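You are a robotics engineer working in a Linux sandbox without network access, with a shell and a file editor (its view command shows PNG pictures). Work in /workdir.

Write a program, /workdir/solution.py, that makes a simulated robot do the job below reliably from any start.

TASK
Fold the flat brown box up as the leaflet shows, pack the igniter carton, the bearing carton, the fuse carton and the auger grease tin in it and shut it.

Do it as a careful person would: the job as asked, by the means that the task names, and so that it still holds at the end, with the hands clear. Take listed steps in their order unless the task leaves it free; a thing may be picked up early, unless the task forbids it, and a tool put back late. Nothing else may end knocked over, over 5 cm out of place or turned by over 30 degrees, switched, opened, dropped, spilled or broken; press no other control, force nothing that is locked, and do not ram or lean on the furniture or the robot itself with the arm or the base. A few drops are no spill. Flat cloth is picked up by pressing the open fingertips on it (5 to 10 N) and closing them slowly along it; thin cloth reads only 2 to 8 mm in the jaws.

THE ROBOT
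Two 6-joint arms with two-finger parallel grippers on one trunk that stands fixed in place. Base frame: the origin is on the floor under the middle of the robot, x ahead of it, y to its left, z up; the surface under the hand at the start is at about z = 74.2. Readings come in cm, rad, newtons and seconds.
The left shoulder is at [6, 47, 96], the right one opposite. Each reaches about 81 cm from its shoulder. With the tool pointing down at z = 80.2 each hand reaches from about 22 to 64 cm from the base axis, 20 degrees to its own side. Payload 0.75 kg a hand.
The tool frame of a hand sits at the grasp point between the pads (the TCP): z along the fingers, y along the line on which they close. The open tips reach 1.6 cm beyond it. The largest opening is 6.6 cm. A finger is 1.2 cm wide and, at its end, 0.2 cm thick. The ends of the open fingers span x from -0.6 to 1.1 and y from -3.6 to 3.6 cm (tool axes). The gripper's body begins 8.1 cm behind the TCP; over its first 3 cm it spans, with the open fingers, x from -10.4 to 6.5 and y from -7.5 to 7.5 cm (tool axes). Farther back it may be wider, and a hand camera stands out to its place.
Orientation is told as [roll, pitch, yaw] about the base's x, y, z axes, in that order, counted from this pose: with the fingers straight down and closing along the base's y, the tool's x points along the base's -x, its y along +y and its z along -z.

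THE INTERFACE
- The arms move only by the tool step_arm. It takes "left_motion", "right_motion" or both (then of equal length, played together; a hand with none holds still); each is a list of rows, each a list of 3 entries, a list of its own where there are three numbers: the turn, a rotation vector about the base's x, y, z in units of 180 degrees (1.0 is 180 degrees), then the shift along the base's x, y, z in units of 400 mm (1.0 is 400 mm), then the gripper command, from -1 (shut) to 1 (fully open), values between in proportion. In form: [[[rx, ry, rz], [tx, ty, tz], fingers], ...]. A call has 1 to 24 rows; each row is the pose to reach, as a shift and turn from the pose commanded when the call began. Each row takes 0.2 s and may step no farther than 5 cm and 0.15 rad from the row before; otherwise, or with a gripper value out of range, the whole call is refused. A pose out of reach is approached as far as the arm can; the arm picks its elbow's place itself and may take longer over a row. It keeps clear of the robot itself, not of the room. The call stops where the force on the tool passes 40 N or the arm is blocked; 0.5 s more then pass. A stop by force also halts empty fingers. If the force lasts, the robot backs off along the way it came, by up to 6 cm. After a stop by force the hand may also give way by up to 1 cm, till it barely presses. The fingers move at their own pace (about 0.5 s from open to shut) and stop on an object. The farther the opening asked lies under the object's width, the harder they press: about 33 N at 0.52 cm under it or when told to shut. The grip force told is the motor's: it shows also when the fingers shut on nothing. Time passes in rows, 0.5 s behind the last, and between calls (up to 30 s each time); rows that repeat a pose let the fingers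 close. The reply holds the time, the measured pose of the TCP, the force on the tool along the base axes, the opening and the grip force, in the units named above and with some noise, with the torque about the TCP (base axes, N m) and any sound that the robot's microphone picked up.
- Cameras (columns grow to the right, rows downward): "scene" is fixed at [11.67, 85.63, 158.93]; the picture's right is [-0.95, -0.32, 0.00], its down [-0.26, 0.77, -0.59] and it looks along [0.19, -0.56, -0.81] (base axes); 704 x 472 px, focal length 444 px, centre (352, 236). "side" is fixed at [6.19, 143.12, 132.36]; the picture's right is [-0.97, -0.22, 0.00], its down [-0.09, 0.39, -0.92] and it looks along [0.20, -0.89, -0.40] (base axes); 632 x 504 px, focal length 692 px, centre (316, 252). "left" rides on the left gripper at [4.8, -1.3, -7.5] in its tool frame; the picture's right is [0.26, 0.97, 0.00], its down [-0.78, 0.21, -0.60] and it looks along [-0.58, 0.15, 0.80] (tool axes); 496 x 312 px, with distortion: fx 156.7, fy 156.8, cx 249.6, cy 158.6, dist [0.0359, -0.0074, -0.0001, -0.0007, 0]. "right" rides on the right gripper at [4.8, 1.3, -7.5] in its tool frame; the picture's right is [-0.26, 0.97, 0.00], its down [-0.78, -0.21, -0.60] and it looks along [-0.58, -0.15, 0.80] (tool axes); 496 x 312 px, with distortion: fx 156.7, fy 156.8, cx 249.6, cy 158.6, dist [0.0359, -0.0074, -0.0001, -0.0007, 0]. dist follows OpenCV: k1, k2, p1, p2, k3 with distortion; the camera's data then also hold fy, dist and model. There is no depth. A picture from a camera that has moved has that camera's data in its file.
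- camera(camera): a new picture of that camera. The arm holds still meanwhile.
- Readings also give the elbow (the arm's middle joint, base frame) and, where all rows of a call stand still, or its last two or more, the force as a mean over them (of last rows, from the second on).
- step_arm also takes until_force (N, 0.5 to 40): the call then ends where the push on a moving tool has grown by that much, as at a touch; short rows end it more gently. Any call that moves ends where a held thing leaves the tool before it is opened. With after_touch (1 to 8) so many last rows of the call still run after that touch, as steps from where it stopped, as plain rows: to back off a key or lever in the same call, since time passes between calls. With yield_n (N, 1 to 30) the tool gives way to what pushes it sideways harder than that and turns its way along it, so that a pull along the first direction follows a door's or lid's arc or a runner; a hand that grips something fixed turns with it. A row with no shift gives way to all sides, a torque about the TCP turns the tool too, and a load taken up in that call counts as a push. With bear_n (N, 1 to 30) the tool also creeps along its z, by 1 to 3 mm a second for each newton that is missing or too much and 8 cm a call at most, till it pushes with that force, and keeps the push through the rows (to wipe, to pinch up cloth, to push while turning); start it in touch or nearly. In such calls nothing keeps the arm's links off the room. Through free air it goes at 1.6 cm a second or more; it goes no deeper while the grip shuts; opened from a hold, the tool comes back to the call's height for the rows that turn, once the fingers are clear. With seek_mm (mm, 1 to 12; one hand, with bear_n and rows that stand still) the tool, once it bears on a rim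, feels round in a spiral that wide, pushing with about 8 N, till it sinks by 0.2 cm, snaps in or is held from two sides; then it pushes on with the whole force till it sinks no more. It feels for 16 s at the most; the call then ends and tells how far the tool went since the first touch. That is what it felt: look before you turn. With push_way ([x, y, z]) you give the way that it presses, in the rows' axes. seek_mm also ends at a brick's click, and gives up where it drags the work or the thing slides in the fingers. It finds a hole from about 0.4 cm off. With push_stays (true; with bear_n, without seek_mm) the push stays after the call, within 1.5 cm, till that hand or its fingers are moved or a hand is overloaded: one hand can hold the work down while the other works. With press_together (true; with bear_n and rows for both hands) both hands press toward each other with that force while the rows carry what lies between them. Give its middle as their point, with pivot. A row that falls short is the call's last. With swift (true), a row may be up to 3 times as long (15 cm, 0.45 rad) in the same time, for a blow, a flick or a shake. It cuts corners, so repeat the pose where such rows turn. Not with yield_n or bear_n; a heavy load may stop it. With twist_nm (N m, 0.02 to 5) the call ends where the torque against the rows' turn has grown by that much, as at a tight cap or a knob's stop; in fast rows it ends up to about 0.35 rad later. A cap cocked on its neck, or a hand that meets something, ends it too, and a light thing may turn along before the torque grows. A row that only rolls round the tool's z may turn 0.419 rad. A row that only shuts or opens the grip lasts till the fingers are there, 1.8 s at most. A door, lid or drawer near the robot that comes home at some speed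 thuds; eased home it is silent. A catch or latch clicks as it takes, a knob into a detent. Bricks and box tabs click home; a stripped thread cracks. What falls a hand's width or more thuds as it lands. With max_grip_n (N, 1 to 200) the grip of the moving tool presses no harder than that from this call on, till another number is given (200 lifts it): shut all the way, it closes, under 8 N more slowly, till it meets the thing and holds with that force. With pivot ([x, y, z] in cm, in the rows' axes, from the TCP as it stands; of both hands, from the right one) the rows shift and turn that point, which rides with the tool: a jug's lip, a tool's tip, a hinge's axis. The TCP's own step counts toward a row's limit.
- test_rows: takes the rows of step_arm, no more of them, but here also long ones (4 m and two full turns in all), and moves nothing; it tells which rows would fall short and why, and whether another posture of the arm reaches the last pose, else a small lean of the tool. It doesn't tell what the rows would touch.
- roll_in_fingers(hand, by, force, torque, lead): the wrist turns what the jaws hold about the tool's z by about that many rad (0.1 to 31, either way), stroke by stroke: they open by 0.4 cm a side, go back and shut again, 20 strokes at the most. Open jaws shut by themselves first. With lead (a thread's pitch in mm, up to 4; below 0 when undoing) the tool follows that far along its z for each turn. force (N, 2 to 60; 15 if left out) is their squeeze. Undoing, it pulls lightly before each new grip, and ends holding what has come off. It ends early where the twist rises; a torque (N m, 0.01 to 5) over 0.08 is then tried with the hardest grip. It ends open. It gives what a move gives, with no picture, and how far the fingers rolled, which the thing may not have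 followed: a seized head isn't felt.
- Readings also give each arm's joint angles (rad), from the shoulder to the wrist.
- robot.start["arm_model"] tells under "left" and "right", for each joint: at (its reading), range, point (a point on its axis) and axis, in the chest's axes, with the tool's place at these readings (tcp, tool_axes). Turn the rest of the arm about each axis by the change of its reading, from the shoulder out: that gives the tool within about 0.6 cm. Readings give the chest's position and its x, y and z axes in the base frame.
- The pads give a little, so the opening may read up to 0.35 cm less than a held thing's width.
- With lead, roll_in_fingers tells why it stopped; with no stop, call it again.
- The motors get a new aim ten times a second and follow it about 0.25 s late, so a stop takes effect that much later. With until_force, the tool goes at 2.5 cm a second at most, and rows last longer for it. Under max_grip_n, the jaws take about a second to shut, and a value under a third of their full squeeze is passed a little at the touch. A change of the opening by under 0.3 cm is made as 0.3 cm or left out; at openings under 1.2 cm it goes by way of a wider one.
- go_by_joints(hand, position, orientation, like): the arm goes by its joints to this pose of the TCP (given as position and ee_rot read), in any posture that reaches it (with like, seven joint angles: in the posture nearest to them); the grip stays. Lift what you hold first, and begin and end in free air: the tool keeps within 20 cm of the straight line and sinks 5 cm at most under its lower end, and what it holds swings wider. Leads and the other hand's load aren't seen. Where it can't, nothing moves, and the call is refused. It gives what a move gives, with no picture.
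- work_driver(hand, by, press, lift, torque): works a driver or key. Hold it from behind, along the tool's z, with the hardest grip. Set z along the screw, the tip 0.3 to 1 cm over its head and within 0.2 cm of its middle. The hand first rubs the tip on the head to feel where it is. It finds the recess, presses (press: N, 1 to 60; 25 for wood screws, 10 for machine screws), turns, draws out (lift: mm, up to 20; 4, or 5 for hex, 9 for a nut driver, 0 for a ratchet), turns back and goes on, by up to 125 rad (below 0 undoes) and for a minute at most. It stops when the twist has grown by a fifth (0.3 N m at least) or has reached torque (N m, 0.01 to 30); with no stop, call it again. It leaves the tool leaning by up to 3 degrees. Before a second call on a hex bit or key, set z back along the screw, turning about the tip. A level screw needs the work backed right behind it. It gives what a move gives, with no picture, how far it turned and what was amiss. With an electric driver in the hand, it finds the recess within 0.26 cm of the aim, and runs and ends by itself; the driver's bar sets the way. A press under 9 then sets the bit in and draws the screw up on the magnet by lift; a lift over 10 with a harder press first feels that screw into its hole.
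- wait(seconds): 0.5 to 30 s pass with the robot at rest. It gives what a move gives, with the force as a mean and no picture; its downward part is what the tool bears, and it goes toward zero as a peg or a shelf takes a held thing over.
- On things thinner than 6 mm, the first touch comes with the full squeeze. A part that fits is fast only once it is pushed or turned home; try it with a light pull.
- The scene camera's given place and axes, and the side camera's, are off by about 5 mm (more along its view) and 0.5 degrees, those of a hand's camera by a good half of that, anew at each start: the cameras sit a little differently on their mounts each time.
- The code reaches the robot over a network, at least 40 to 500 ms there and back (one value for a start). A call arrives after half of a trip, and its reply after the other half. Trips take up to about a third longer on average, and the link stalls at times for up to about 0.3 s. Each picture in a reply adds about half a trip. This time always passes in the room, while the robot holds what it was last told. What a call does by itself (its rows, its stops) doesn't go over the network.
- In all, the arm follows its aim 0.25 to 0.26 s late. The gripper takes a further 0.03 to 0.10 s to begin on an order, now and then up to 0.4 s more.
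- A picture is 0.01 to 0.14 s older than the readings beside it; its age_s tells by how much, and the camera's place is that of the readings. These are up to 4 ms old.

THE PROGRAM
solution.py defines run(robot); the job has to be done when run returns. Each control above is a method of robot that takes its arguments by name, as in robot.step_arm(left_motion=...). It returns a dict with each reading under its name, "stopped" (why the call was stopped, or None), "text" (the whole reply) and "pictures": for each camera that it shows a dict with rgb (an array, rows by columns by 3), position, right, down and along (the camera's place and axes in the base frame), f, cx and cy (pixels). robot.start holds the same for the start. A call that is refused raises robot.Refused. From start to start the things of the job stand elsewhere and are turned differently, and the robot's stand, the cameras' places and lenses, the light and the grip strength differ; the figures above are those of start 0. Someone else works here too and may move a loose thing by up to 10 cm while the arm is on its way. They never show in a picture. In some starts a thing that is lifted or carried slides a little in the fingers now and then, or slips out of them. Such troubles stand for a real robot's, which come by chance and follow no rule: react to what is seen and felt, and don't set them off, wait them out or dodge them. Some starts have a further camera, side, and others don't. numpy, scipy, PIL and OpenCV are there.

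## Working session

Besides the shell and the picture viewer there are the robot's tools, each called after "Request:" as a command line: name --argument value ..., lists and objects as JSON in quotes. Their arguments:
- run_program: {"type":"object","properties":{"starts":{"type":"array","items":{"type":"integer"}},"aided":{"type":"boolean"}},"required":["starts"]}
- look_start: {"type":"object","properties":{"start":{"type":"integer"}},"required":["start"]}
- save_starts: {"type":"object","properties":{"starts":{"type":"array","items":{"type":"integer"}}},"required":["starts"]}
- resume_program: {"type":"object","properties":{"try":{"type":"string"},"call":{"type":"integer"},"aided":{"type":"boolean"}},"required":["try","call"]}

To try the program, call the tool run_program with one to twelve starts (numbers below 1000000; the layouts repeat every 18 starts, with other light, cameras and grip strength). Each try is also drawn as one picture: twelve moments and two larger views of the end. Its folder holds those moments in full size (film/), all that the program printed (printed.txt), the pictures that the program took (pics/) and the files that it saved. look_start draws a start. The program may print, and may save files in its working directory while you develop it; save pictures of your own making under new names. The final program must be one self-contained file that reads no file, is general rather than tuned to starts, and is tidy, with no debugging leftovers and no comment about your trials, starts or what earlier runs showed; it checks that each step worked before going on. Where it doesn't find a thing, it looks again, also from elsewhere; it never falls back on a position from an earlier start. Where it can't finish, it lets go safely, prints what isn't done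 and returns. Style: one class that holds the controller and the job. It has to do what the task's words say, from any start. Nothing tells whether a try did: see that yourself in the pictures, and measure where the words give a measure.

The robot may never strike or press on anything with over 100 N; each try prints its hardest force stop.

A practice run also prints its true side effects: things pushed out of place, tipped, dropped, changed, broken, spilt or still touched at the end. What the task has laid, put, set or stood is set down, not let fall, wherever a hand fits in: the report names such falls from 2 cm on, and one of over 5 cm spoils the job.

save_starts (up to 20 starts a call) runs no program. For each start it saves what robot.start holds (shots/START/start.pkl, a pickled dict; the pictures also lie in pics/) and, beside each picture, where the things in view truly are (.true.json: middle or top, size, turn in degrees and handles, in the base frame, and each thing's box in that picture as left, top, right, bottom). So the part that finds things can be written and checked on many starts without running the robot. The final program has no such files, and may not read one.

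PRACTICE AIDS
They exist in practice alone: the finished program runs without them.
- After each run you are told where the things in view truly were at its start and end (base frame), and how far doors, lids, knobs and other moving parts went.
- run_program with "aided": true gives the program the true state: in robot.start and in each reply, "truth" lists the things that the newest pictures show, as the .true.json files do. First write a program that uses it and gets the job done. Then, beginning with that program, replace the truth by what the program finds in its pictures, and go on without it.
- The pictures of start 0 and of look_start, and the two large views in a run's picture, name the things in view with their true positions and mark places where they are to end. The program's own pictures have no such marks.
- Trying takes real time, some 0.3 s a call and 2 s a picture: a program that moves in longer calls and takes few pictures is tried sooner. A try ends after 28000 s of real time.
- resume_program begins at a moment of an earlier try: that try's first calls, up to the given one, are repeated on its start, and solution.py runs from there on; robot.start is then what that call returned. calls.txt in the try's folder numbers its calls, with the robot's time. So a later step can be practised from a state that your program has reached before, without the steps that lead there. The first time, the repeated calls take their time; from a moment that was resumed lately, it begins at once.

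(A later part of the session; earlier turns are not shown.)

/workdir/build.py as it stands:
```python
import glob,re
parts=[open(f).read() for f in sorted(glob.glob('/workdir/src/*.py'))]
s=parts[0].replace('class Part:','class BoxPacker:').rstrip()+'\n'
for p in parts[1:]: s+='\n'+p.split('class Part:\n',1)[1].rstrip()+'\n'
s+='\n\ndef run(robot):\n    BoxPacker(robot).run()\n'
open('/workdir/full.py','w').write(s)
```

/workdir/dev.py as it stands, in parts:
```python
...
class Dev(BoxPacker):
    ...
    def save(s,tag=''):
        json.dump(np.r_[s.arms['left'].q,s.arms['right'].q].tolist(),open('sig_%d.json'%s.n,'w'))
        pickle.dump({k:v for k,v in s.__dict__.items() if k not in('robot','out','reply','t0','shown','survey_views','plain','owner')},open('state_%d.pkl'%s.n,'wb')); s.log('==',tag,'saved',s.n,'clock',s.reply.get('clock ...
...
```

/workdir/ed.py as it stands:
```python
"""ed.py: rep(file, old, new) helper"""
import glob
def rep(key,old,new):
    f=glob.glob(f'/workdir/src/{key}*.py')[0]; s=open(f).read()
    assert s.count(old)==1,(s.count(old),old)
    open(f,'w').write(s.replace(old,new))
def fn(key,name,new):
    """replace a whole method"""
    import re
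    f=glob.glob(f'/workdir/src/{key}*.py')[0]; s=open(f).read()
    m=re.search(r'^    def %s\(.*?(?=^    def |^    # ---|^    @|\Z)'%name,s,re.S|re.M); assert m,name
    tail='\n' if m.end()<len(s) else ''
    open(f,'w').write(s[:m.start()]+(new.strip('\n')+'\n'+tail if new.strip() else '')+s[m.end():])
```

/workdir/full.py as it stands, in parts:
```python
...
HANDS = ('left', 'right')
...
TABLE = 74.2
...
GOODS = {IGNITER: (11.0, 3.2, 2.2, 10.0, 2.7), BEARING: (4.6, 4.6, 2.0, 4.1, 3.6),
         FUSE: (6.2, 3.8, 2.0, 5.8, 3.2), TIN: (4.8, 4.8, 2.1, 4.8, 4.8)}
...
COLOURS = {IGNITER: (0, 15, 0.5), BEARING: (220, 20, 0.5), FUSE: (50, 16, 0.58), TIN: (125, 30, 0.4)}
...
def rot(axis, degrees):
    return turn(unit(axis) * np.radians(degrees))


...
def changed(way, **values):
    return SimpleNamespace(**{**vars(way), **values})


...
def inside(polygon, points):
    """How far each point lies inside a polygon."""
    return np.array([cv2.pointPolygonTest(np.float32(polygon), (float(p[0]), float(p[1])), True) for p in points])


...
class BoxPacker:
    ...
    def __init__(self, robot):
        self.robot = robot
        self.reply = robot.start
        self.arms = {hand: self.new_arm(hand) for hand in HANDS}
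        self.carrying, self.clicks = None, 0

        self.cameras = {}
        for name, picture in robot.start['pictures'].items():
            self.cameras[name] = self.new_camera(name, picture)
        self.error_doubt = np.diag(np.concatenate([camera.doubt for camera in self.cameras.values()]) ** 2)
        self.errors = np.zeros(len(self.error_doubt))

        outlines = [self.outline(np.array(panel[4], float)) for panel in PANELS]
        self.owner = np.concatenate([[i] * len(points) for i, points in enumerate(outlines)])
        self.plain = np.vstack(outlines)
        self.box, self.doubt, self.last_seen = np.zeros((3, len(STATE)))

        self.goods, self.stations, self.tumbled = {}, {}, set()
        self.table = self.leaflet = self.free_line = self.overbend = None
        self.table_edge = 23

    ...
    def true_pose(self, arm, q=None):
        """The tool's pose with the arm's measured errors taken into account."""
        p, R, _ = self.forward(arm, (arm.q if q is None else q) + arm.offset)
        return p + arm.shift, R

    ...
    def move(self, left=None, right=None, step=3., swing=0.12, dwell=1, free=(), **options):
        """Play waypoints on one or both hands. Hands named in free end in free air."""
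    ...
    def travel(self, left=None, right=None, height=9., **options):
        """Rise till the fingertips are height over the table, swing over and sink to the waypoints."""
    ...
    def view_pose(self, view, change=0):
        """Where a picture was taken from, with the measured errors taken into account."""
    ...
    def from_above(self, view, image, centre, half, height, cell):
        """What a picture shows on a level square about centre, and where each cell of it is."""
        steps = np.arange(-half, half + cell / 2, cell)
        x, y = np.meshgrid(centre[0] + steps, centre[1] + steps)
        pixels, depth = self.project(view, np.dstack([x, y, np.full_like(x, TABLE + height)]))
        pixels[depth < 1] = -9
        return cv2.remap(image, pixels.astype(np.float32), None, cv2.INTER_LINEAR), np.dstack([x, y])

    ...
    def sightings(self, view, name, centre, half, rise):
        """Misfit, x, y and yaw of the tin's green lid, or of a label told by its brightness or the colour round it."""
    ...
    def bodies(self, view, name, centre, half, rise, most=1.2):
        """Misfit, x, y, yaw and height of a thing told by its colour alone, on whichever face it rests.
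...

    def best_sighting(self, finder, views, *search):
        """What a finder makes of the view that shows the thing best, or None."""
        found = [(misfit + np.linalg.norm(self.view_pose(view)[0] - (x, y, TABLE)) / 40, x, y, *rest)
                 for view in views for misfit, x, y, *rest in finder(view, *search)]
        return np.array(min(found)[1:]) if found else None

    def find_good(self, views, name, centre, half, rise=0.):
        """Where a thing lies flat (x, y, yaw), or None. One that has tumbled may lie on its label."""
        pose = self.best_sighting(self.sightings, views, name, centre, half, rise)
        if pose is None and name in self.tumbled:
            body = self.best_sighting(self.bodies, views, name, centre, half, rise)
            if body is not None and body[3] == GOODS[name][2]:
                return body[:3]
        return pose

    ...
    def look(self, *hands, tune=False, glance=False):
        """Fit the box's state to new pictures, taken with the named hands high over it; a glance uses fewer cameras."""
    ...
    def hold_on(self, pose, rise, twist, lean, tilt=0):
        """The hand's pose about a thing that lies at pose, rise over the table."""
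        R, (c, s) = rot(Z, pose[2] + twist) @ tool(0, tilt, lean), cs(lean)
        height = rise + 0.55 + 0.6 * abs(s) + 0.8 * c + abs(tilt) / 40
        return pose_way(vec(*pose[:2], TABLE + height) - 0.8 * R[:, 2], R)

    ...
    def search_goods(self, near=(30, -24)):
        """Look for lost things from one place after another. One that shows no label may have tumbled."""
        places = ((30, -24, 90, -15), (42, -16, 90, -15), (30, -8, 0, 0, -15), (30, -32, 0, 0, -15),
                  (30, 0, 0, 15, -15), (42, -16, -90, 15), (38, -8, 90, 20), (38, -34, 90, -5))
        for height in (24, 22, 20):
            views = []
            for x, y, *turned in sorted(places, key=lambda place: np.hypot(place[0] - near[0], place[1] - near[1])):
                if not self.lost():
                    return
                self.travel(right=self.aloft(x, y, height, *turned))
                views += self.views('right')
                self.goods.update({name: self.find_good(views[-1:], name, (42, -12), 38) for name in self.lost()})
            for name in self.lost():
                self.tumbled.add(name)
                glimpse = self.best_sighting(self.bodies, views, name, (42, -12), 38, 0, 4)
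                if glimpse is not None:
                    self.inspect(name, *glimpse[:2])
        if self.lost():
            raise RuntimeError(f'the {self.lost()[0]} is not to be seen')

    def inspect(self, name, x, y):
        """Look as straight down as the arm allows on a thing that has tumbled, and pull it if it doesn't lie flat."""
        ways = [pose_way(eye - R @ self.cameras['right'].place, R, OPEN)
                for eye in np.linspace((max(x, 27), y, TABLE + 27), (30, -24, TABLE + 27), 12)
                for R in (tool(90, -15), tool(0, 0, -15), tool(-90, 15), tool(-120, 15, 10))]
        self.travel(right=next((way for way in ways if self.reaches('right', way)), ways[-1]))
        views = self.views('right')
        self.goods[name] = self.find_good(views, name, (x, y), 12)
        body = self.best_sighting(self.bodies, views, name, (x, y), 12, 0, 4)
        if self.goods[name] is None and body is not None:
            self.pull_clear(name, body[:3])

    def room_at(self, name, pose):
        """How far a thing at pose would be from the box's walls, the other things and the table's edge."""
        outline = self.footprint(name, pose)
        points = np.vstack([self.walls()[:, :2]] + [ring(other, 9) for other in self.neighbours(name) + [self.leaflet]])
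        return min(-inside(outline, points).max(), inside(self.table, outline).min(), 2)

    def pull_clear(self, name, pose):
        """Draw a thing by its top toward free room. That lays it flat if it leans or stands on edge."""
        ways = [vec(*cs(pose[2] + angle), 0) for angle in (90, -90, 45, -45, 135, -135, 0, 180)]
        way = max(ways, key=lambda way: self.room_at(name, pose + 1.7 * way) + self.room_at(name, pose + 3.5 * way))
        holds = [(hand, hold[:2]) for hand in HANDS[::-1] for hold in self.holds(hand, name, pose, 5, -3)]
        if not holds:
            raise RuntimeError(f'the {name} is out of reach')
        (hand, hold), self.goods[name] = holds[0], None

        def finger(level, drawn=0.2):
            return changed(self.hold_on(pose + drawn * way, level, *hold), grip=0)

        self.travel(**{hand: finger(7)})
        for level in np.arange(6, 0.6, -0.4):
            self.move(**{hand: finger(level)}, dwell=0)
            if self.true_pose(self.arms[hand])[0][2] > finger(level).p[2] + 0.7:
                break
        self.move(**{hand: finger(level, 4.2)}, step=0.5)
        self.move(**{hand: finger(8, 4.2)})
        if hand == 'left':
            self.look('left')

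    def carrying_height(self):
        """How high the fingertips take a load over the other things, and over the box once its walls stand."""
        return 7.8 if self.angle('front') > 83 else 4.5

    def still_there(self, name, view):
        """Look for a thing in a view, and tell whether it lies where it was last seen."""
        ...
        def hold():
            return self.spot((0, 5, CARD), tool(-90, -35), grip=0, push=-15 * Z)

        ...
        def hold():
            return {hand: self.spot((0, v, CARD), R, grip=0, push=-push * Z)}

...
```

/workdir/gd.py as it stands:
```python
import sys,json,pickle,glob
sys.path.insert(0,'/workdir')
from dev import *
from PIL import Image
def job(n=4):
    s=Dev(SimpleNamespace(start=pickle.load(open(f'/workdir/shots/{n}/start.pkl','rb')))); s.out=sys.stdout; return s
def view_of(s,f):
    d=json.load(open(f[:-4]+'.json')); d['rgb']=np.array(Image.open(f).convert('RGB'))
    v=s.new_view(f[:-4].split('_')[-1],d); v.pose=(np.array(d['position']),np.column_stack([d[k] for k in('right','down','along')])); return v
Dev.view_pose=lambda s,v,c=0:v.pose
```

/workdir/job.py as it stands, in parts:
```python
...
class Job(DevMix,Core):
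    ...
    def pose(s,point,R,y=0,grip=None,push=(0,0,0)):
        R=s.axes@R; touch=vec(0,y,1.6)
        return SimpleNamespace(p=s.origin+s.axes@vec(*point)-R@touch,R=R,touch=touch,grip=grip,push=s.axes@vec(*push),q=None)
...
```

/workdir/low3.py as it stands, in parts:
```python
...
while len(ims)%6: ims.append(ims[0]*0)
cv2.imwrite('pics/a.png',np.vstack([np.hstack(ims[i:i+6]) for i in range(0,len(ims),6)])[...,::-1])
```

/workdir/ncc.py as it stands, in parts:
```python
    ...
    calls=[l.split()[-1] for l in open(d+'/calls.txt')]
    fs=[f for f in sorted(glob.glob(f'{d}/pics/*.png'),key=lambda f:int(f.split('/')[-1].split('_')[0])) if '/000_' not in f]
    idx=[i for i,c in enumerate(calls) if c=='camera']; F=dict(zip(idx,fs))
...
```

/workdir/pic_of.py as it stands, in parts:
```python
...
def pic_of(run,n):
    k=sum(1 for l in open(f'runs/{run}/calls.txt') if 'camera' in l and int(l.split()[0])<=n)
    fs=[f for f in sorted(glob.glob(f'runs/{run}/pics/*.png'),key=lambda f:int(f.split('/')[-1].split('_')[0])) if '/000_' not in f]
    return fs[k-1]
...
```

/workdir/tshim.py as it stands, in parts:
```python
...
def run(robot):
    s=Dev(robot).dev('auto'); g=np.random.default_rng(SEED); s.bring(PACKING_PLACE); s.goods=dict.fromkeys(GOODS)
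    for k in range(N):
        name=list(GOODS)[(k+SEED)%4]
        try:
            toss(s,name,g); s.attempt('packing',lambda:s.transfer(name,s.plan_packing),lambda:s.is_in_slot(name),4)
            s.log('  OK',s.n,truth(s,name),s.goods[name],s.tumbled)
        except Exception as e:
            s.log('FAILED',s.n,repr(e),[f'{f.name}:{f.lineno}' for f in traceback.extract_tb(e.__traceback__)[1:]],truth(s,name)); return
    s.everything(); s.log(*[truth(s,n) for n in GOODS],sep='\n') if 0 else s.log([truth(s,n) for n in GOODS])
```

```bash
cd /workdir && cat runs/088_*/log.txt | grep -v '^#' | cut -c1-190; tail -5 runs/088_*/printed.txt
```

```text
resume ('083_start127', 540) 0.0
TOSS 570 wall 3 bear [30.5, -16.7, 76.5] uv[ -2.9 -13. ] yaw176 tilt90 n570
   >> PULL 589 bearing carton [ 30.35 -16.75 180.  ] [[30.5, -16.7, 76.5], 176.0, 90, 589]
   >>   -> 600 [[26.8, -16.5, 76.5], 177.0, 90, 600]
   >> PULL 619 bearing carton [ 26.62 -16.5  180.  ] [[26.8, -16.5, 76.5], 177.0, 90, 619]
   >>   -> 630 [[30.6, -16.0, 76.5], 176.0, 90, 630]
   >> PULL 649 bearing carton [ 30.5  -15.99 175.24] [[30.6, -16.0, 76.5], 176.0, 90, 649]
   >>   -> 660 [[34.6, -15.7, 76.5], 177.0, 90, 660]
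TROUBLE 660 the bearing carton is not to be seen ['<lambda>:25', 'transfer:1079', 'line_up:1057'] x=34.2 y=-3.8 yaw=-3.22 FW=89.5 WT=79.7 IW=99.3 BW=27.7 L=8.1 LF=59 fS=89.7 fFE=89.6 fBE=8
   >> PULL 688 bearing carton [ 34.48 -15.7  176.42] [[34.6, -15.7, 76.5], 177.0, 90, 688]
   >>   -> 699 [[34.5, -17.9, 75.2], 176.0, 180, 699]
   >> MISS 704 bearing carton z85.0 [ 34.59 -17.78  86.63] None [34.5, -17.9, 75.2]
   >> MISS 710 bearing carton z85.1 [ 34.62 -17.8   85.03] None [34.5, -17.9, 75.2]
   >> MISS 716 bearing carton z88.3 [ 34.57 -17.84  86.19] None [34.5, -17.9, 75.2]
   >> MISS 722 bearing carton z82.9 [ 34.57 -17.83  84.81] None [34.5, -17.9, 75.2]
   >> MISS 728 bearing carton z86.6 [ 34.57 -17.79  85.6 ] None [34.5, -17.9, 75.2]
   >> PULL 731 bearing carton [ 34.53 -17.91  84.81] [[34.5, -17.9, 75.2], 176.0, 180, 731]
   >>   -> 748 [[38.4, -17.8, 75.2], 176.0, 180, 748]
TROUBLE 748 the bearing carton could not be got hold of ['<lambda>:25', 'transfer:1079'] x=34.2 y=-3.8 yaw=-3.22 FW=89.5 WT=79.7 IW=99.3 BW=27.7 L=8.1 LF=59 fS=89.7 fFE=89.6 fBE=8
   >> MISS 762 bearing carton z84.8 [ 38.45 -17.74  85.24] None [38.4, -17.8, 75.2]
   >> MISS 768 bearing carton z84.8 [ 38.44 -17.75  84.81] None [38.4, -17.8, 75.2]
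   >> MISS 774 bearing carton z88.4 [ 38.43 -17.69  85.6 ] None [38.4, -17.8, 75.2]
   >> MISS 780 bearing carton z82.9 [ 38.46 -17.73  85.6 ] None [38.4, -17.8, 75.2]
   >> MISS 786 bearing carton z86.5 [ 38.5  -17.66  85.24] None [38.4, -17.8, 75.2]
   >> PULL 789 bearing carton [ 38.41 -17.64  85.24] [[38.4, -17.8, 75.2], 176.0, 180, 789]
   >>   -> 806 [[35.8, -20.2, 75.2], 175.0, 180, 806]
TROUBLE 806 the bearing carton could not be got hold of ['<lambda>:25', 'transfer:1079'] x=34.2 y=-3.8 yaw=-3.22 FW=89.5 WT=79.7 IW=99.3 BW=27.7 L=8.1 LF=59 fS=89.7 fFE=89.6 fBE=8
FAILED 833 RuntimeError('packing did not succeed') ['attempt:1766'] bear [40.0, -0.3, 75.5] uv[5.7 4. ] yaw177 tilt180 n833
```

```bash
cd /workdir && cat pic_of.py; cat > t.py <<'EOF'
from gd import *
import re
s=job(); s.table=np.float32([(20,-60),(80,-60),(80,60),(20,60)])
d='runs/088_start127'
calls=[l.split() for l in open(d+'/calls.txt')]
fs=[f for f in sorted(glob.glob(f'{d}/pics/*.png'),key=lambda f:int(f.split('/')[-1].split('_')[0])) if '/000_' not in f]
idx=[int(re.sub(r'\D','',c[0]) or c[1].strip(':')) for c in calls if c[-1]=='camera'][-len(fs):]; F=dict(zip(idx,fs))
ims=[]
for n,c in((704,(34.5,-17.9)),(716,(34.5,-17.9)),(762,(38.4,-17.8)),(max(F),(40,-.3))):
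    v=view_of(s,F[n]); print(n,F[n][-14:],v.pose[0].round(),np.round(sorted(s.bodies(v,BEARING,c,12,0,9))[:3],1).tolist())
    rgb,_=s.from_above(v,v.rgb,c,7,2,.05); h,S,V=cv2.cvtColor(rgb+8,cv2.COLOR_RGB2HSV).transpose(2,0,1)
    ims.append(np.vstack([255*(rgb/255).clip(0,1)**.7,np.dstack([255*((abs(h-220)<20)&(S>.5)&(V>50)),255*S,0*S])]))
Image.fromarray(np.hstack(ims).astype('u1')).save('pics/a.png')
EOF
python3 t.py
```

```text
"""file of the picture taken in call n of a run"""
import glob,sys
def pic_of(run,n):
    k=sum(1 for l in open(f'runs/{run}/calls.txt') if 'camera' in l and int(l.split()[0])<=n)
    fs=[f for f in sorted(glob.glob(f'runs/{run}/pics/*.png'),key=lambda f:int(f.split('/')[-1].split('_')[0])) if '/000_' not in f]
    return fs[k-1]
if __name__=='__main__':
    print(*[pic_of('081_start'+a.split(':')[0],int(a.split(':')[1])) for a in sys.argv[1:]])
704 /763_right.png [ 37. -10.  91.] [[1.7, 33.8, -16.9, 172.4, 4.6], [1.7, 33.8, -16.9, 172.4, 4.6], [1.8, 33.4, -17.8, 81.9, 2.0]]
716 /775_right.png [37. -9. 95.] [[1.7, 33.2, -17.4, 82.9, 2.0], [3.7, 33.5, -16.7, 82.9, 4.6], [3.7, 33.5, -16.7, 82.9, 4.6]]
762 /822_right.png [ 41. -10.  91.] [[1.8, 37.9, -16.8, 173.7, 4.6], [1.8, 37.9, -16.8, 173.7, 4.6], [2.1, 37.5, -17.7, 173.7, 2.0]]
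833 /894_right.png [34.  1. 93.] [[1.1, 39.7, 0.2, 174.3, 2.0], [3.6, 39.1, 0.3, 173.7, 4.6], [3.6, 39.1, 0.3, 173.7, 4.6]]
```

View /workdir/pics/a.png

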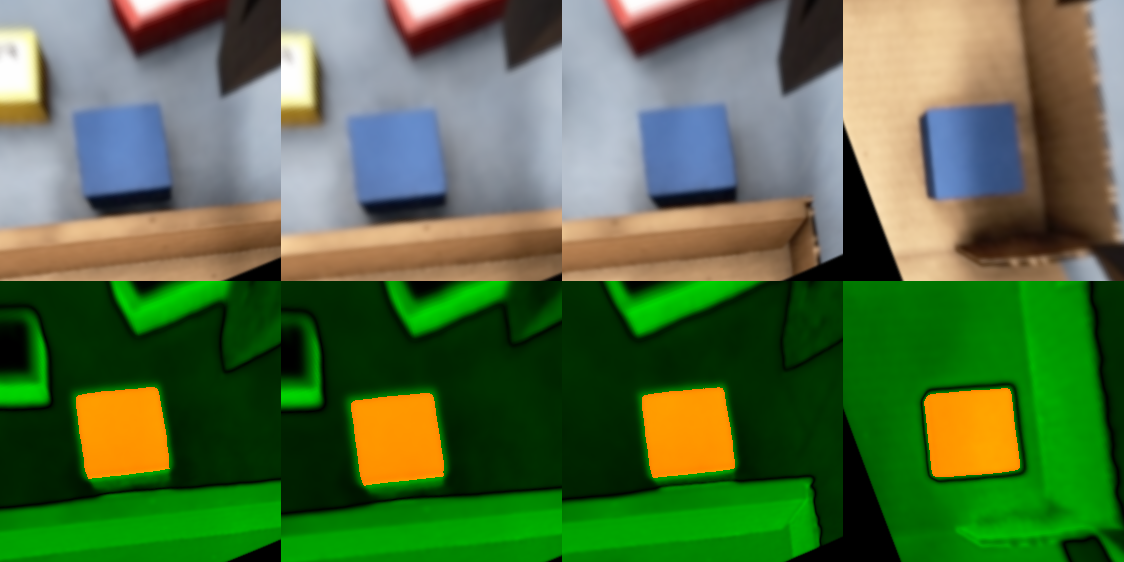

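```bash
cd /workdir && cat > e1.py <<'EOF'
from ed import *
rep('0','self.stations, self.tumbled =','self.stations, self.upside_down =')
fn('2','best_sighting','')
fn('2','bodies','''
    def bodies(self, view, name, centre, half, rise, height):
        """Misfit, x, y and yaw of a thing told by its colour alone, that rests so as to be of this height."""
        (hue, spread, least), size, cell = COLOURS[name], list(GOODS[name][:3]), 0.12
        size.remove(height)
        rgb, places = self.from_above(view, view.rgb, centre, half, rise + height, cell)
        h, s, v = cv2.cvtColor(rgb + 8, cv2.COLOR_RGB2HSV).transpose(2, 0, 1)
        mask = (np.abs((h - hue + 180) % 360 - 180) < spread) & (s > least) & (v > 50)
        eye = self.view_pose(view)[0]
        for contour in cv2.findContours(mask.astype(np.uint8), cv2.RETR_EXTERNAL, cv2.CHAIN_APPROX_SIMPLE)[0]:
            middle, sides, yaw = cv2.minAreaRect(contour)
            middle, yaw = places[0, 0] + cell * np.array(middle), yaw + 90 * (sides[1] > sides[0])
            axes, excess = rot(Z, yaw)[:2, :2], np.sort(sides)[::-1] * cell - size
            flanks = (eye[:2] - middle) @ axes * height / (eye[2] - TABLE)
            shown = np.clip(excess, 0, np.abs(flanks))
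            if inside(self.table, [middle])[0] > 0:
                yield (np.abs(excess - shown).sum(), *(middle - axes @ (np.sign(flanks) * shown / 2)), yaw)
''')
fn('2','find_good','''
    def find_body(self, views, name, centre, half):
        """Misfit, x, y, yaw and height of a thing on whichever face it rests, or None."""
        found = [(*body, height) for view in views for height in set(GOODS[name][:3])
                 for body in self.bodies(view, name, centre, half, 0, height) if body[0] < 4]
        return np.array(min(found)) if found else None

    def find_good(self, views, name, centre, half, rise=0.):
        """Where a thing lies flat (x, y, yaw) by the view that shows it best, or None."""
        found = []
        for view in views:
            seen = list(self.sightings(view, name, centre, half, rise))
            if not seen and name in self.upside_down:
                seen = [body for body in self.bodies(view, name, centre, half, rise, GOODS[name][2]) if body[0] < 1.2]
            found += [(misfit + np.linalg.norm(self.view_pose(view)[0] - (x, y, TABLE)) / 40, x, y, yaw)
                      for misfit, x, y, yaw in seen]
        return np.array(min(found)[1:]) if found else None
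''')
rep('3','''                self.tumbled.add(name)
                glimpse = self.best_sighting(self.bodies, views, name, (42, -12), 38, 0, 4)
                if glimpse is not None:
                    self.inspect(name, *glimpse[:2])
''','''                glimpse = self.find_body(views, name, (42, -12), 38)
                if glimpse is not None:
                    self.inspect(name, *glimpse[1:3])
''')
rep('3','''        self.goods[name] = self.find_good(views, name, (x, y), 12)
        body = self.best_sighting(self.bodies, views, name, (x, y), 12, 0, 4)
        if self.goods[name] is None and body is not None:
            self.pull_clear(name, body[:3])
''','''        body = self.find_body(views, name, (x, y), 12)
        if body is not None and body[4] == GOODS[name][2]:
            self.upside_down.add(name)
        self.goods[name] = self.find_good(views, name, (x, y), 12)
        if self.goods[name] is None and body is not None:
            self.pull_clear(name, body[1:4])
''')
fn('3','pull_clear','''
    def pull_clear(self, name, pose):
        """Draw a thing by its top to free room, at last sideways, which lays it flat if it leans or stands on edge."""
        along, across = rot(Z, pose[2]).T[:2]

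        def worth(path):
            start, side = pose + path[0] * along, path[1] * across
            return self.room_at(name, start + 1.7 * side) + self.room_at(name, start + 3.5 * side) - abs(path[0]) / 4

        def finger(level, slid=0, drawn=0.2):
            return changed(self.hold_on(pose + slid * along + drawn * side * across, level, *hold), grip=0)

        slide, side = max(((slide, side) for slide in range(-6, 7, 2) for side in (1, -1)), key=worth)
        holds = [(hand, hold[:2]) for hand in HANDS[::-1] for hold in self.holds(hand, name, pose, 5, -3)]
        if not holds:
            raise RuntimeError(f'the {name} is out of reach')
        (hand, hold), self.goods[name] = holds[0], None
        self.travel(**{hand: finger(7)})
        for level in np.arange(6, 0.6, -0.4):
            self.move(**{hand: finger(level)}, dwell=0)
            if self.true_pose(self.arms[hand])[0][2] > finger(level).p[2] + 0.7:
                break
        self.move(**{hand: [finger(level, slide), finger(level, slide, 4.2)]}, step=0.5)
        self.move(**{hand: finger(8, slide, 4.2)})
        if hand == 'left':
            self.look('left')
''')
EOF
python3 e1.py && python3 build.py && awk 'length>120' full.py; sed -i 's/s.tumbled/s.upside_down/' tshim.py; cp tshim.py solution.py; sed -i 's/s.bodies(v,BEARING,c,12,0,9)/s.bodies(v,BEARING,c,12,0,2.0)/' t.py; python3 t.py
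```

```text
704 /763_right.png [ 37. -10.  91.] [[0.6, 33.6, -17.4, 81.9]]
716 /775_right.png [37. -9. 95.] [[0.6, 33.3, -17.0, 82.9]]
762 /822_right.png [ 41. -10.  91.] [[0.7, 37.7, -17.3, 173.7]]
833 /894_right.png [34.  1. 93.] [[0.5, 39.4, 0.3, 174.3]]
```

Request:
resume_program --try "083_start127" --call 540 --aided true

```text
start 127: the program ran to its end; ended at 1754 s after 578 calls; force stops 0; side effects: spare fuses was dropped, not set down; fuse carton was let fall 7 cm into its place; picture: runs/089_start127/film.png
truly, at the start (base frame, cm): flat brown box middle [43.3, 11.5, 74.3], turned 9.0 degrees; igniter carton middle [39.8, -28.2, 75.3], turned 156.0 degrees; flat brown box inside top [43.2, 11.7, 74.5], turned 9.0 degrees; bearing carton middle [59.5, -22.8, 75.2], turned 119.0 degrees; fuse carton middle [44.1, -19.2, 75.2], turned -176.0 degrees; auger grease tin middle [36.7, -40.7, 75.3], turned -98.0 degrees; flat brown box left front ear middle [32.8, -2.1, 74.3], turned to -0.0 degrees (shut 90.0, open 0.0); flat brown box left side middle [30.8, 9.5, 74.3], turned to 0.0 degrees (shut 90.0, open 0.0); flat brown box front wall middle [45.2, 0.1, 74.3], turned to -0.0 degrees (shut 90.0, open 0.0); flat brown box wall top middle [45.6, -2.7, 74.3], turned to -0.0 degrees (shut 90.0, open 0.0); flat brown box inner wall middle [46.1, -5.4, 74.3], turned to 0.0 degrees (shut 90.0, open 0.0); flat brown box left back ear middle [28.9, 20.9, 74.3], turned to 0.0 degrees (shut 90.0, open 0.0); flat brown box back wall middle [41.3, 23.0, 74.3], turned to -0.0 degrees (shut 90.0, open 0.0); flat brown box right front ear middle [57.6, 2.0, 74.3], turned to -0.0 degrees (shut 90.0, open 0.0); flat brown box right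 side middle [55.7, 13.6, 74.3], turned to 0.0 degrees (shut 90.0, open 0.0); flat brown box right back ear middle [53.8, 25.0, 74.3], turned to 0.0 degrees (shut 90.0, open 0.0)
truly, at the end (base frame, cm): flat brown box middle [34.1, -3.8, 74.3], turned -3.0 degrees; igniter carton middle [39.8, -28.2, 75.3], turned 156.0 degrees; flat brown box inside top [34.2, -3.7, 74.5], turned -3.0 degrees; bearing carton middle [40.3, -0.3, 75.5], turned -92.0 degrees; fuse carton middle [29.8, -20.1, 75.2], turned -167.0 degrees; auger grease tin middle [36.7, -40.7, 75.3], turned -98.0 degrees; flat brown box lid flap middle [35.4, 23.5, 88.7], turned to 59.0 degrees (shut 90.0, open 0.0); flat brown box wall top middle [33.7, -12.7, 79.3], turned to 79.7 degrees (shut 90.0, open 0.0); flat brown box inner wall middle [33.8, -12.3, 77.0], turned to 99.3 degrees (shut 90.0, open 0.0); flat brown box front wall middle [33.7, -13.0, 76.8], turned to 89.5 degrees (shut 90.0, open 0.0); flat brown box lid middle [35.1, 16.7, 81.7], turned to 8.1 degrees (shut 90.0, open 0.0); flat brown box left lid wing middle [25.6, 16.3, 83.4], turned to 96.2 degrees (shut 90.0, open 0.0); flat brown box left side middle [24.0, -3.4, 76.8], turned to 90.3 degrees (shut 90.0, open 0.0); flat brown box right lid wing middle [44.6, 15.4, 83.4], turned to 95.1 degrees (shut 90.0, open 0.0); flat brown box right side middle [44.3, -4.3, 76.8], turned to 89.7 degrees (shut 90.0, open 0.0); flat brown box left back ear middle [27.2, 5.4, 76.8], turned to 87.6 degrees (shut 90.0, open 0.0)
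truly, parts that move: flat brown box left front ear turns from 90 (shut) to 0 (open) degrees: -0 at the start, -0 to -0 on the way, -0 at the end; flat brown box left side turns from 90 (shut) to 0 (open) degrees: 0 at the start, 0 to 90.3 on the way, 90.3 at the end; flat brown box front wall turns from 90 (shut) to 0 (open) degrees: -0 at the start, -0 to 89.6 on the way, 89.5 at the end; flat brown box wall top turns from 90 (shut) to 0 (open) degrees: -0 at the start, -0 to 80.1 on the way, 79.7 at the end; flat brown box inner wall turns from 90 (shut) to 0 (open) degrees: 0 at the start, 0 to 100.3 on the way, 99.3 at the end; flat brown box left back ear turns from 90 (shut) to 0 (open) degrees: 0 at the start, 0 to 87.7 on the way, 87.6 at the end; flat brown box back wall turns from 90 (shut) to 0 (open) degrees: -0 at the start, -0 to 28.3 on the way, 27.5 at the end; flat brown box right front ear turns from 90 (shut) to 0 (open) degrees: -0 at the start, -0 to -0 on the way, -0 at the end
```

```bash
cd /workdir && cat runs/089_*/log.txt | grep -v '^#' | cut -c1-150; tail -5 runs/089_*/printed.txt
```

```text
resume ('083_start127', 540) 0.0
TOSS 570 wall 3 bear [30.1, -17.0, 76.5] uv[ -3.3 -13.3] yaw179 tilt90 n570
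   >> PULL 589 bearing carton [ 30.1  -17.12 180.  ] [[30.1, -17.0, 76.5], 179.0, 90, 589]
   >>   -> 600 [[30.2, -16.9, 76.5], 179.0, 90, 598]
  OK 636 bear [40.3, -0.3, 75.5] uv[6. 4.] yaw-92 tilt180 n636 [ 39.96  -0.32 177.8 ] {'bearing carton'}
TOSS 650 wall 8 fuse [34.5, -12.9, 82.9] uv[ 0.9 -8.9] yaw147 tilt7 n640
   >> PULL 669 fuse carton [ 32.75 -18.89  11.31] [[34.5, -12.9, 82.9], 147.0, 7, 640]
   >>   -> 686 [[29.6, -22.9, 75.2], -168.0, 180, 685]
   >> PULL 705 fuse carton [ 29.09 -22.9    4.09] [[29.6, -22.9, 75.2], -168.0, 180, 685]
   >>   -> 722 [[29.6, -19.0, 75.2], -168.0, 180, 722]
   >> PULL 741 fuse carton [ 30.51 -18.97   9.46] [[29.6, -19.0, 75.2], -168.0, 180, 741]
   >>   -> 758 [[28.6, -22.7, 75.2], -168.0, 180, 757]
TROUBLE 758 the fuse carton is not to be seen ['<lambda>:25', 'transfer:1082', 'line_up:1060'] x=34.1 y=-3.8 yaw=-2.93 FW=89.5 WT=79.7 IW=99.3 BW=27.5
   >> PULL 786 fuse carton [ 28.32 -22.46  11.31] [[28.6, -22.7, 75.2], -168.0, 180, 757]
   >>   -> 803 [[29.7, -26.1, 75.2], -168.0, 180, 802]
   >> PULL 822 fuse carton [ 29.57 -26.27  11.31] [[29.7, -26.1, 75.2], -168.0, 180, 802]
   >>   -> 839 [[29.3, -22.4, 75.2], -168.0, 180, 839]
   >> PULL 858 fuse carton [ 29.09 -22.37  11.31] [[29.3, -22.4, 75.2], -168.0, 180, 858]
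   >>   -> 875 [[28.8, -18.3, 75.2], -168.0, 180, 875]
TROUBLE 875 the fuse carton is not to be seen ['<lambda>:25', 'transfer:1082', 'line_up:1060'] x=34.1 y=-3.8 yaw=-2.93 FW=89.5 WT=79.7 IW=99.3 BW=27.5
   >> PULL 903 fuse carton [ 28.87 -18.86  14.04] [[28.8, -18.3, 75.2], -168.0, 180, 903]
   >>   -> 920 [[29.9, -21.5, 75.2], -168.0, 180, 920]
   >> PULL 939 fuse carton [ 29.1  -21.43   4.4 ] [[29.9, -21.5, 75.2], -168.0, 180, 939]
   >>   -> 956 [[30.0, -17.5, 75.2], -169.0, 180, 956]
   >> PULL 975 fuse carton [ 30.91 -18.57 100.01] [[30.0, -17.5, 75.2], -169.0, 180, 975]
   >>   -> 992 [[26.4, -17.9, 75.2], -169.0, 180, 992]
TROUBLE 992 the fuse carton is not to be seen ['<lambda>:25', 'transfer:1082', 'line_up:1060'] x=34.1 y=-3.8 yaw=-2.93 FW=89.5 WT=79.7 IW=99.3 BW=27.5
   >> PULL 1020 fuse carton [ 26.47 -17.5   11.31] [[26.4, -17.9, 75.2], -169.0, 180, 1020]
   >>   -> 1037 [[29.4, -20.7, 75.2], -168.0, 180, 1037]
   >> PULL 1056 fuse carton [ 29.16 -20.44   9.46] [[29.4, -20.7, 75.2], -168.0, 180, 1056]
   >>   -> 1073 [[30.2, -24.0, 75.2], -167.0, 180, 1073]
   >> PULL 1092 fuse carton [ 30.44 -24.13  10.01] [[30.2, -24.0, 75.2], -167.0, 180, 1092]
   >>   -> 1109 [[29.8, -20.1, 75.2], -167.0, 180, 1109]
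TROUBLE 1109 the fuse carton is not to be seen ['<lambda>:25', 'transfer:1082', 'line_up:1060'] x=34.1 y=-3.8 yaw=-2.93 FW=89.5 WT=79.7 IW=99.3 BW=27.
FAILED 1118 RuntimeError('packing did not succeed') ['attempt:1769'] fuse [29.8, -20.1, 75.2] uv[ -3.5 -16.4] yaw-167 tilt180 n1118
```

```bash
cd /workdir; ls; cat t.py; cat tshim.py; wc -l src/*.py full.py
```

```text
L.sh
__pycache__
bd.py
build.py
cal0.py
cal1.py
cal2.py
chk.py
core.py
ctl.py
dev.py
dry.py
e1.py
ed.py
ev.pkl
ev.py
exp.py
fits.pkl
fr.py
full.py
gd.py
geo.py
goods.py
gs.py
gt.pkl
gt.py
gt2.pkl
gt2.py
hs.py
job.py
lib.py
low.pkl
low.py
low2.py
low3.py
mont.py
ncc.py
ncc2.py
old
old_full.py
pairs.pkl
pic_of.py
pics
plot.py
pre_tidy.py
runs
safe_1.py
safe_2.py
safe_3.py
sd.py
shim.py
shots
showfit.py
sight.py
solution.py
src
src_071
src_076
src_078
src_083
src_087
start0
summ.py
sysid.py
t.py
t1.py
t2.py
t3.py
t4.py
t5.py
t6.py
t7.py
t8.py
t9.py
tshim.py
tx.py
vis0.py
wb.py
wb2.py
from gd import *
import re
s=job(); s.table=np.float32([(20,-60),(80,-60),(80,60),(20,60)])
d='runs/088_start127'
calls=[l.split() for l in open(d+'/calls.txt')]
fs=[f for f in sorted(glob.glob(f'{d}/pics/*.png'),key=lambda f:int(f.split('/')[-1].split('_')[0])) if '/000_' not in f]
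idx=[int(re.sub(r'\D','',c[0]) or c[1].strip(':')) for c in calls if c[-1]=='camera'][-len(fs):]; F=dict(zip(idx,fs))
ims=[]
for n,c in((704,(34.5,-17.9)),(716,(34.5,-17.9)),(762,(38.4,-17.8)),(max(F),(40,-.3))):
    v=view_of(s,F[n]); print(n,F[n][-14:],v.pose[0].round(),np.round(sorted(s.bodies(v,BEARING,c,12,0,2.0))[:3],1).tolist())
    rgb,_=s.from_above(v,v.rgb,c,7,2,.05); h,S,V=cv2.cvtColor(rgb+8,cv2.COLOR_RGB2HSV).transpose(2,0,1)
    ims.append(np.vstack([255*(rgb/255).clip(0,1)**.7,np.dstack([255*((abs(h-220)<20)&(S>.5)&(V>50)),255*S,0*S])]))
Image.fromarray(np.hstack(ims).astype('u1')).save('pics/a.png')
import sys; sys.path.insert(0,'/workdir')
from dev import *
SEED,N=1,10
def truth(s,n):
    t=s.seen[n]; return '%s %s uv%s yaw%d tilt%d n%d'%(n[:4],t['centre'],s.in_box(vec(*t['centre'][:2],0))[:2].round(1),t['yaw'],t['tilt'],t['n'])
def toss(s,name,g):
    s.search_goods(); pose=s.goods[name]; w=GOODS[name][1]
    take=s.hold_on(pose,s.rise_at(pose),*s.takes('right',name)[0][:3])
    s.travel(right=s.raised(take,2.6,min(OPEN,w+2)),max_grip_n=9); s.move(right=take,step=1.5,free=['right']); s.move(right=s.raised(take,0,0),dwell=7)
    while True:
        kind=g.choice(['table','wall','box']); v={'table':g.uniform(-26,-17),'wall':g.uniform(-11,-7),'box':g.uniform(-6,0)}[kind]
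        tilt=g.uniform(45,60) if kind=='table' else g.uniform(0,10) if kind=='wall' else g.uniform(30,55)
        way=s.waypoint((g.uniform(-5,6),v,6.5 if kind=='table' else 8.5),tool(g.uniform(-30,30)*(1+2*(kind=='wall')),tilt))
        if s.reaches('right',way): break
    s.goods[name]=None
    try:
        s.travel(right=way,height=9); s.move(right=s.raised(way,0,OPEN),dwell=3)
    except RuntimeError: pass
    s.back_off(); s.look(*HANDS); s.log('TOSS',s.n,kind,round(tilt),truth(s,name))
def run(robot):
    s=Dev(robot).dev('auto'); g=np.random.default_rng(SEED); s.bring(PACKING_PLACE); s.goods=dict.fromkeys(GOODS)
    for k in range(N):
        name=list(GOODS)[(k+SEED)%4]
        try:
            toss(s,name,g); s.attempt('packing',lambda:s.transfer(name,s.plan_packing),lambda:s.is_in_slot(name),4)
            s.log('  OK',s.n,truth(s,name),s.goods[name],s.upside_down)
        except Exception as e:
            s.log('FAILED',s.n,repr(e),[f'{f.name}:{f.lineno}' for f in traceback.extract_tb(e.__traceback__)[1:]],truth(s,name)); return
    s.everything(); s.log(*[truth(s,n) for n in GOODS],sep='\n') if 0 else s.log([truth(s,n) for n in GOODS])
   155 src/0_head.py
   300 src/1_arms.py
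   358 src/2_sight.py
   386 src/3_goods.py
   177 src/4_sides.py
   183 src/5_front.py
   196 src/6_lid.py
    56 src/9_tail.py
  1814 full.py
  3625 total
```

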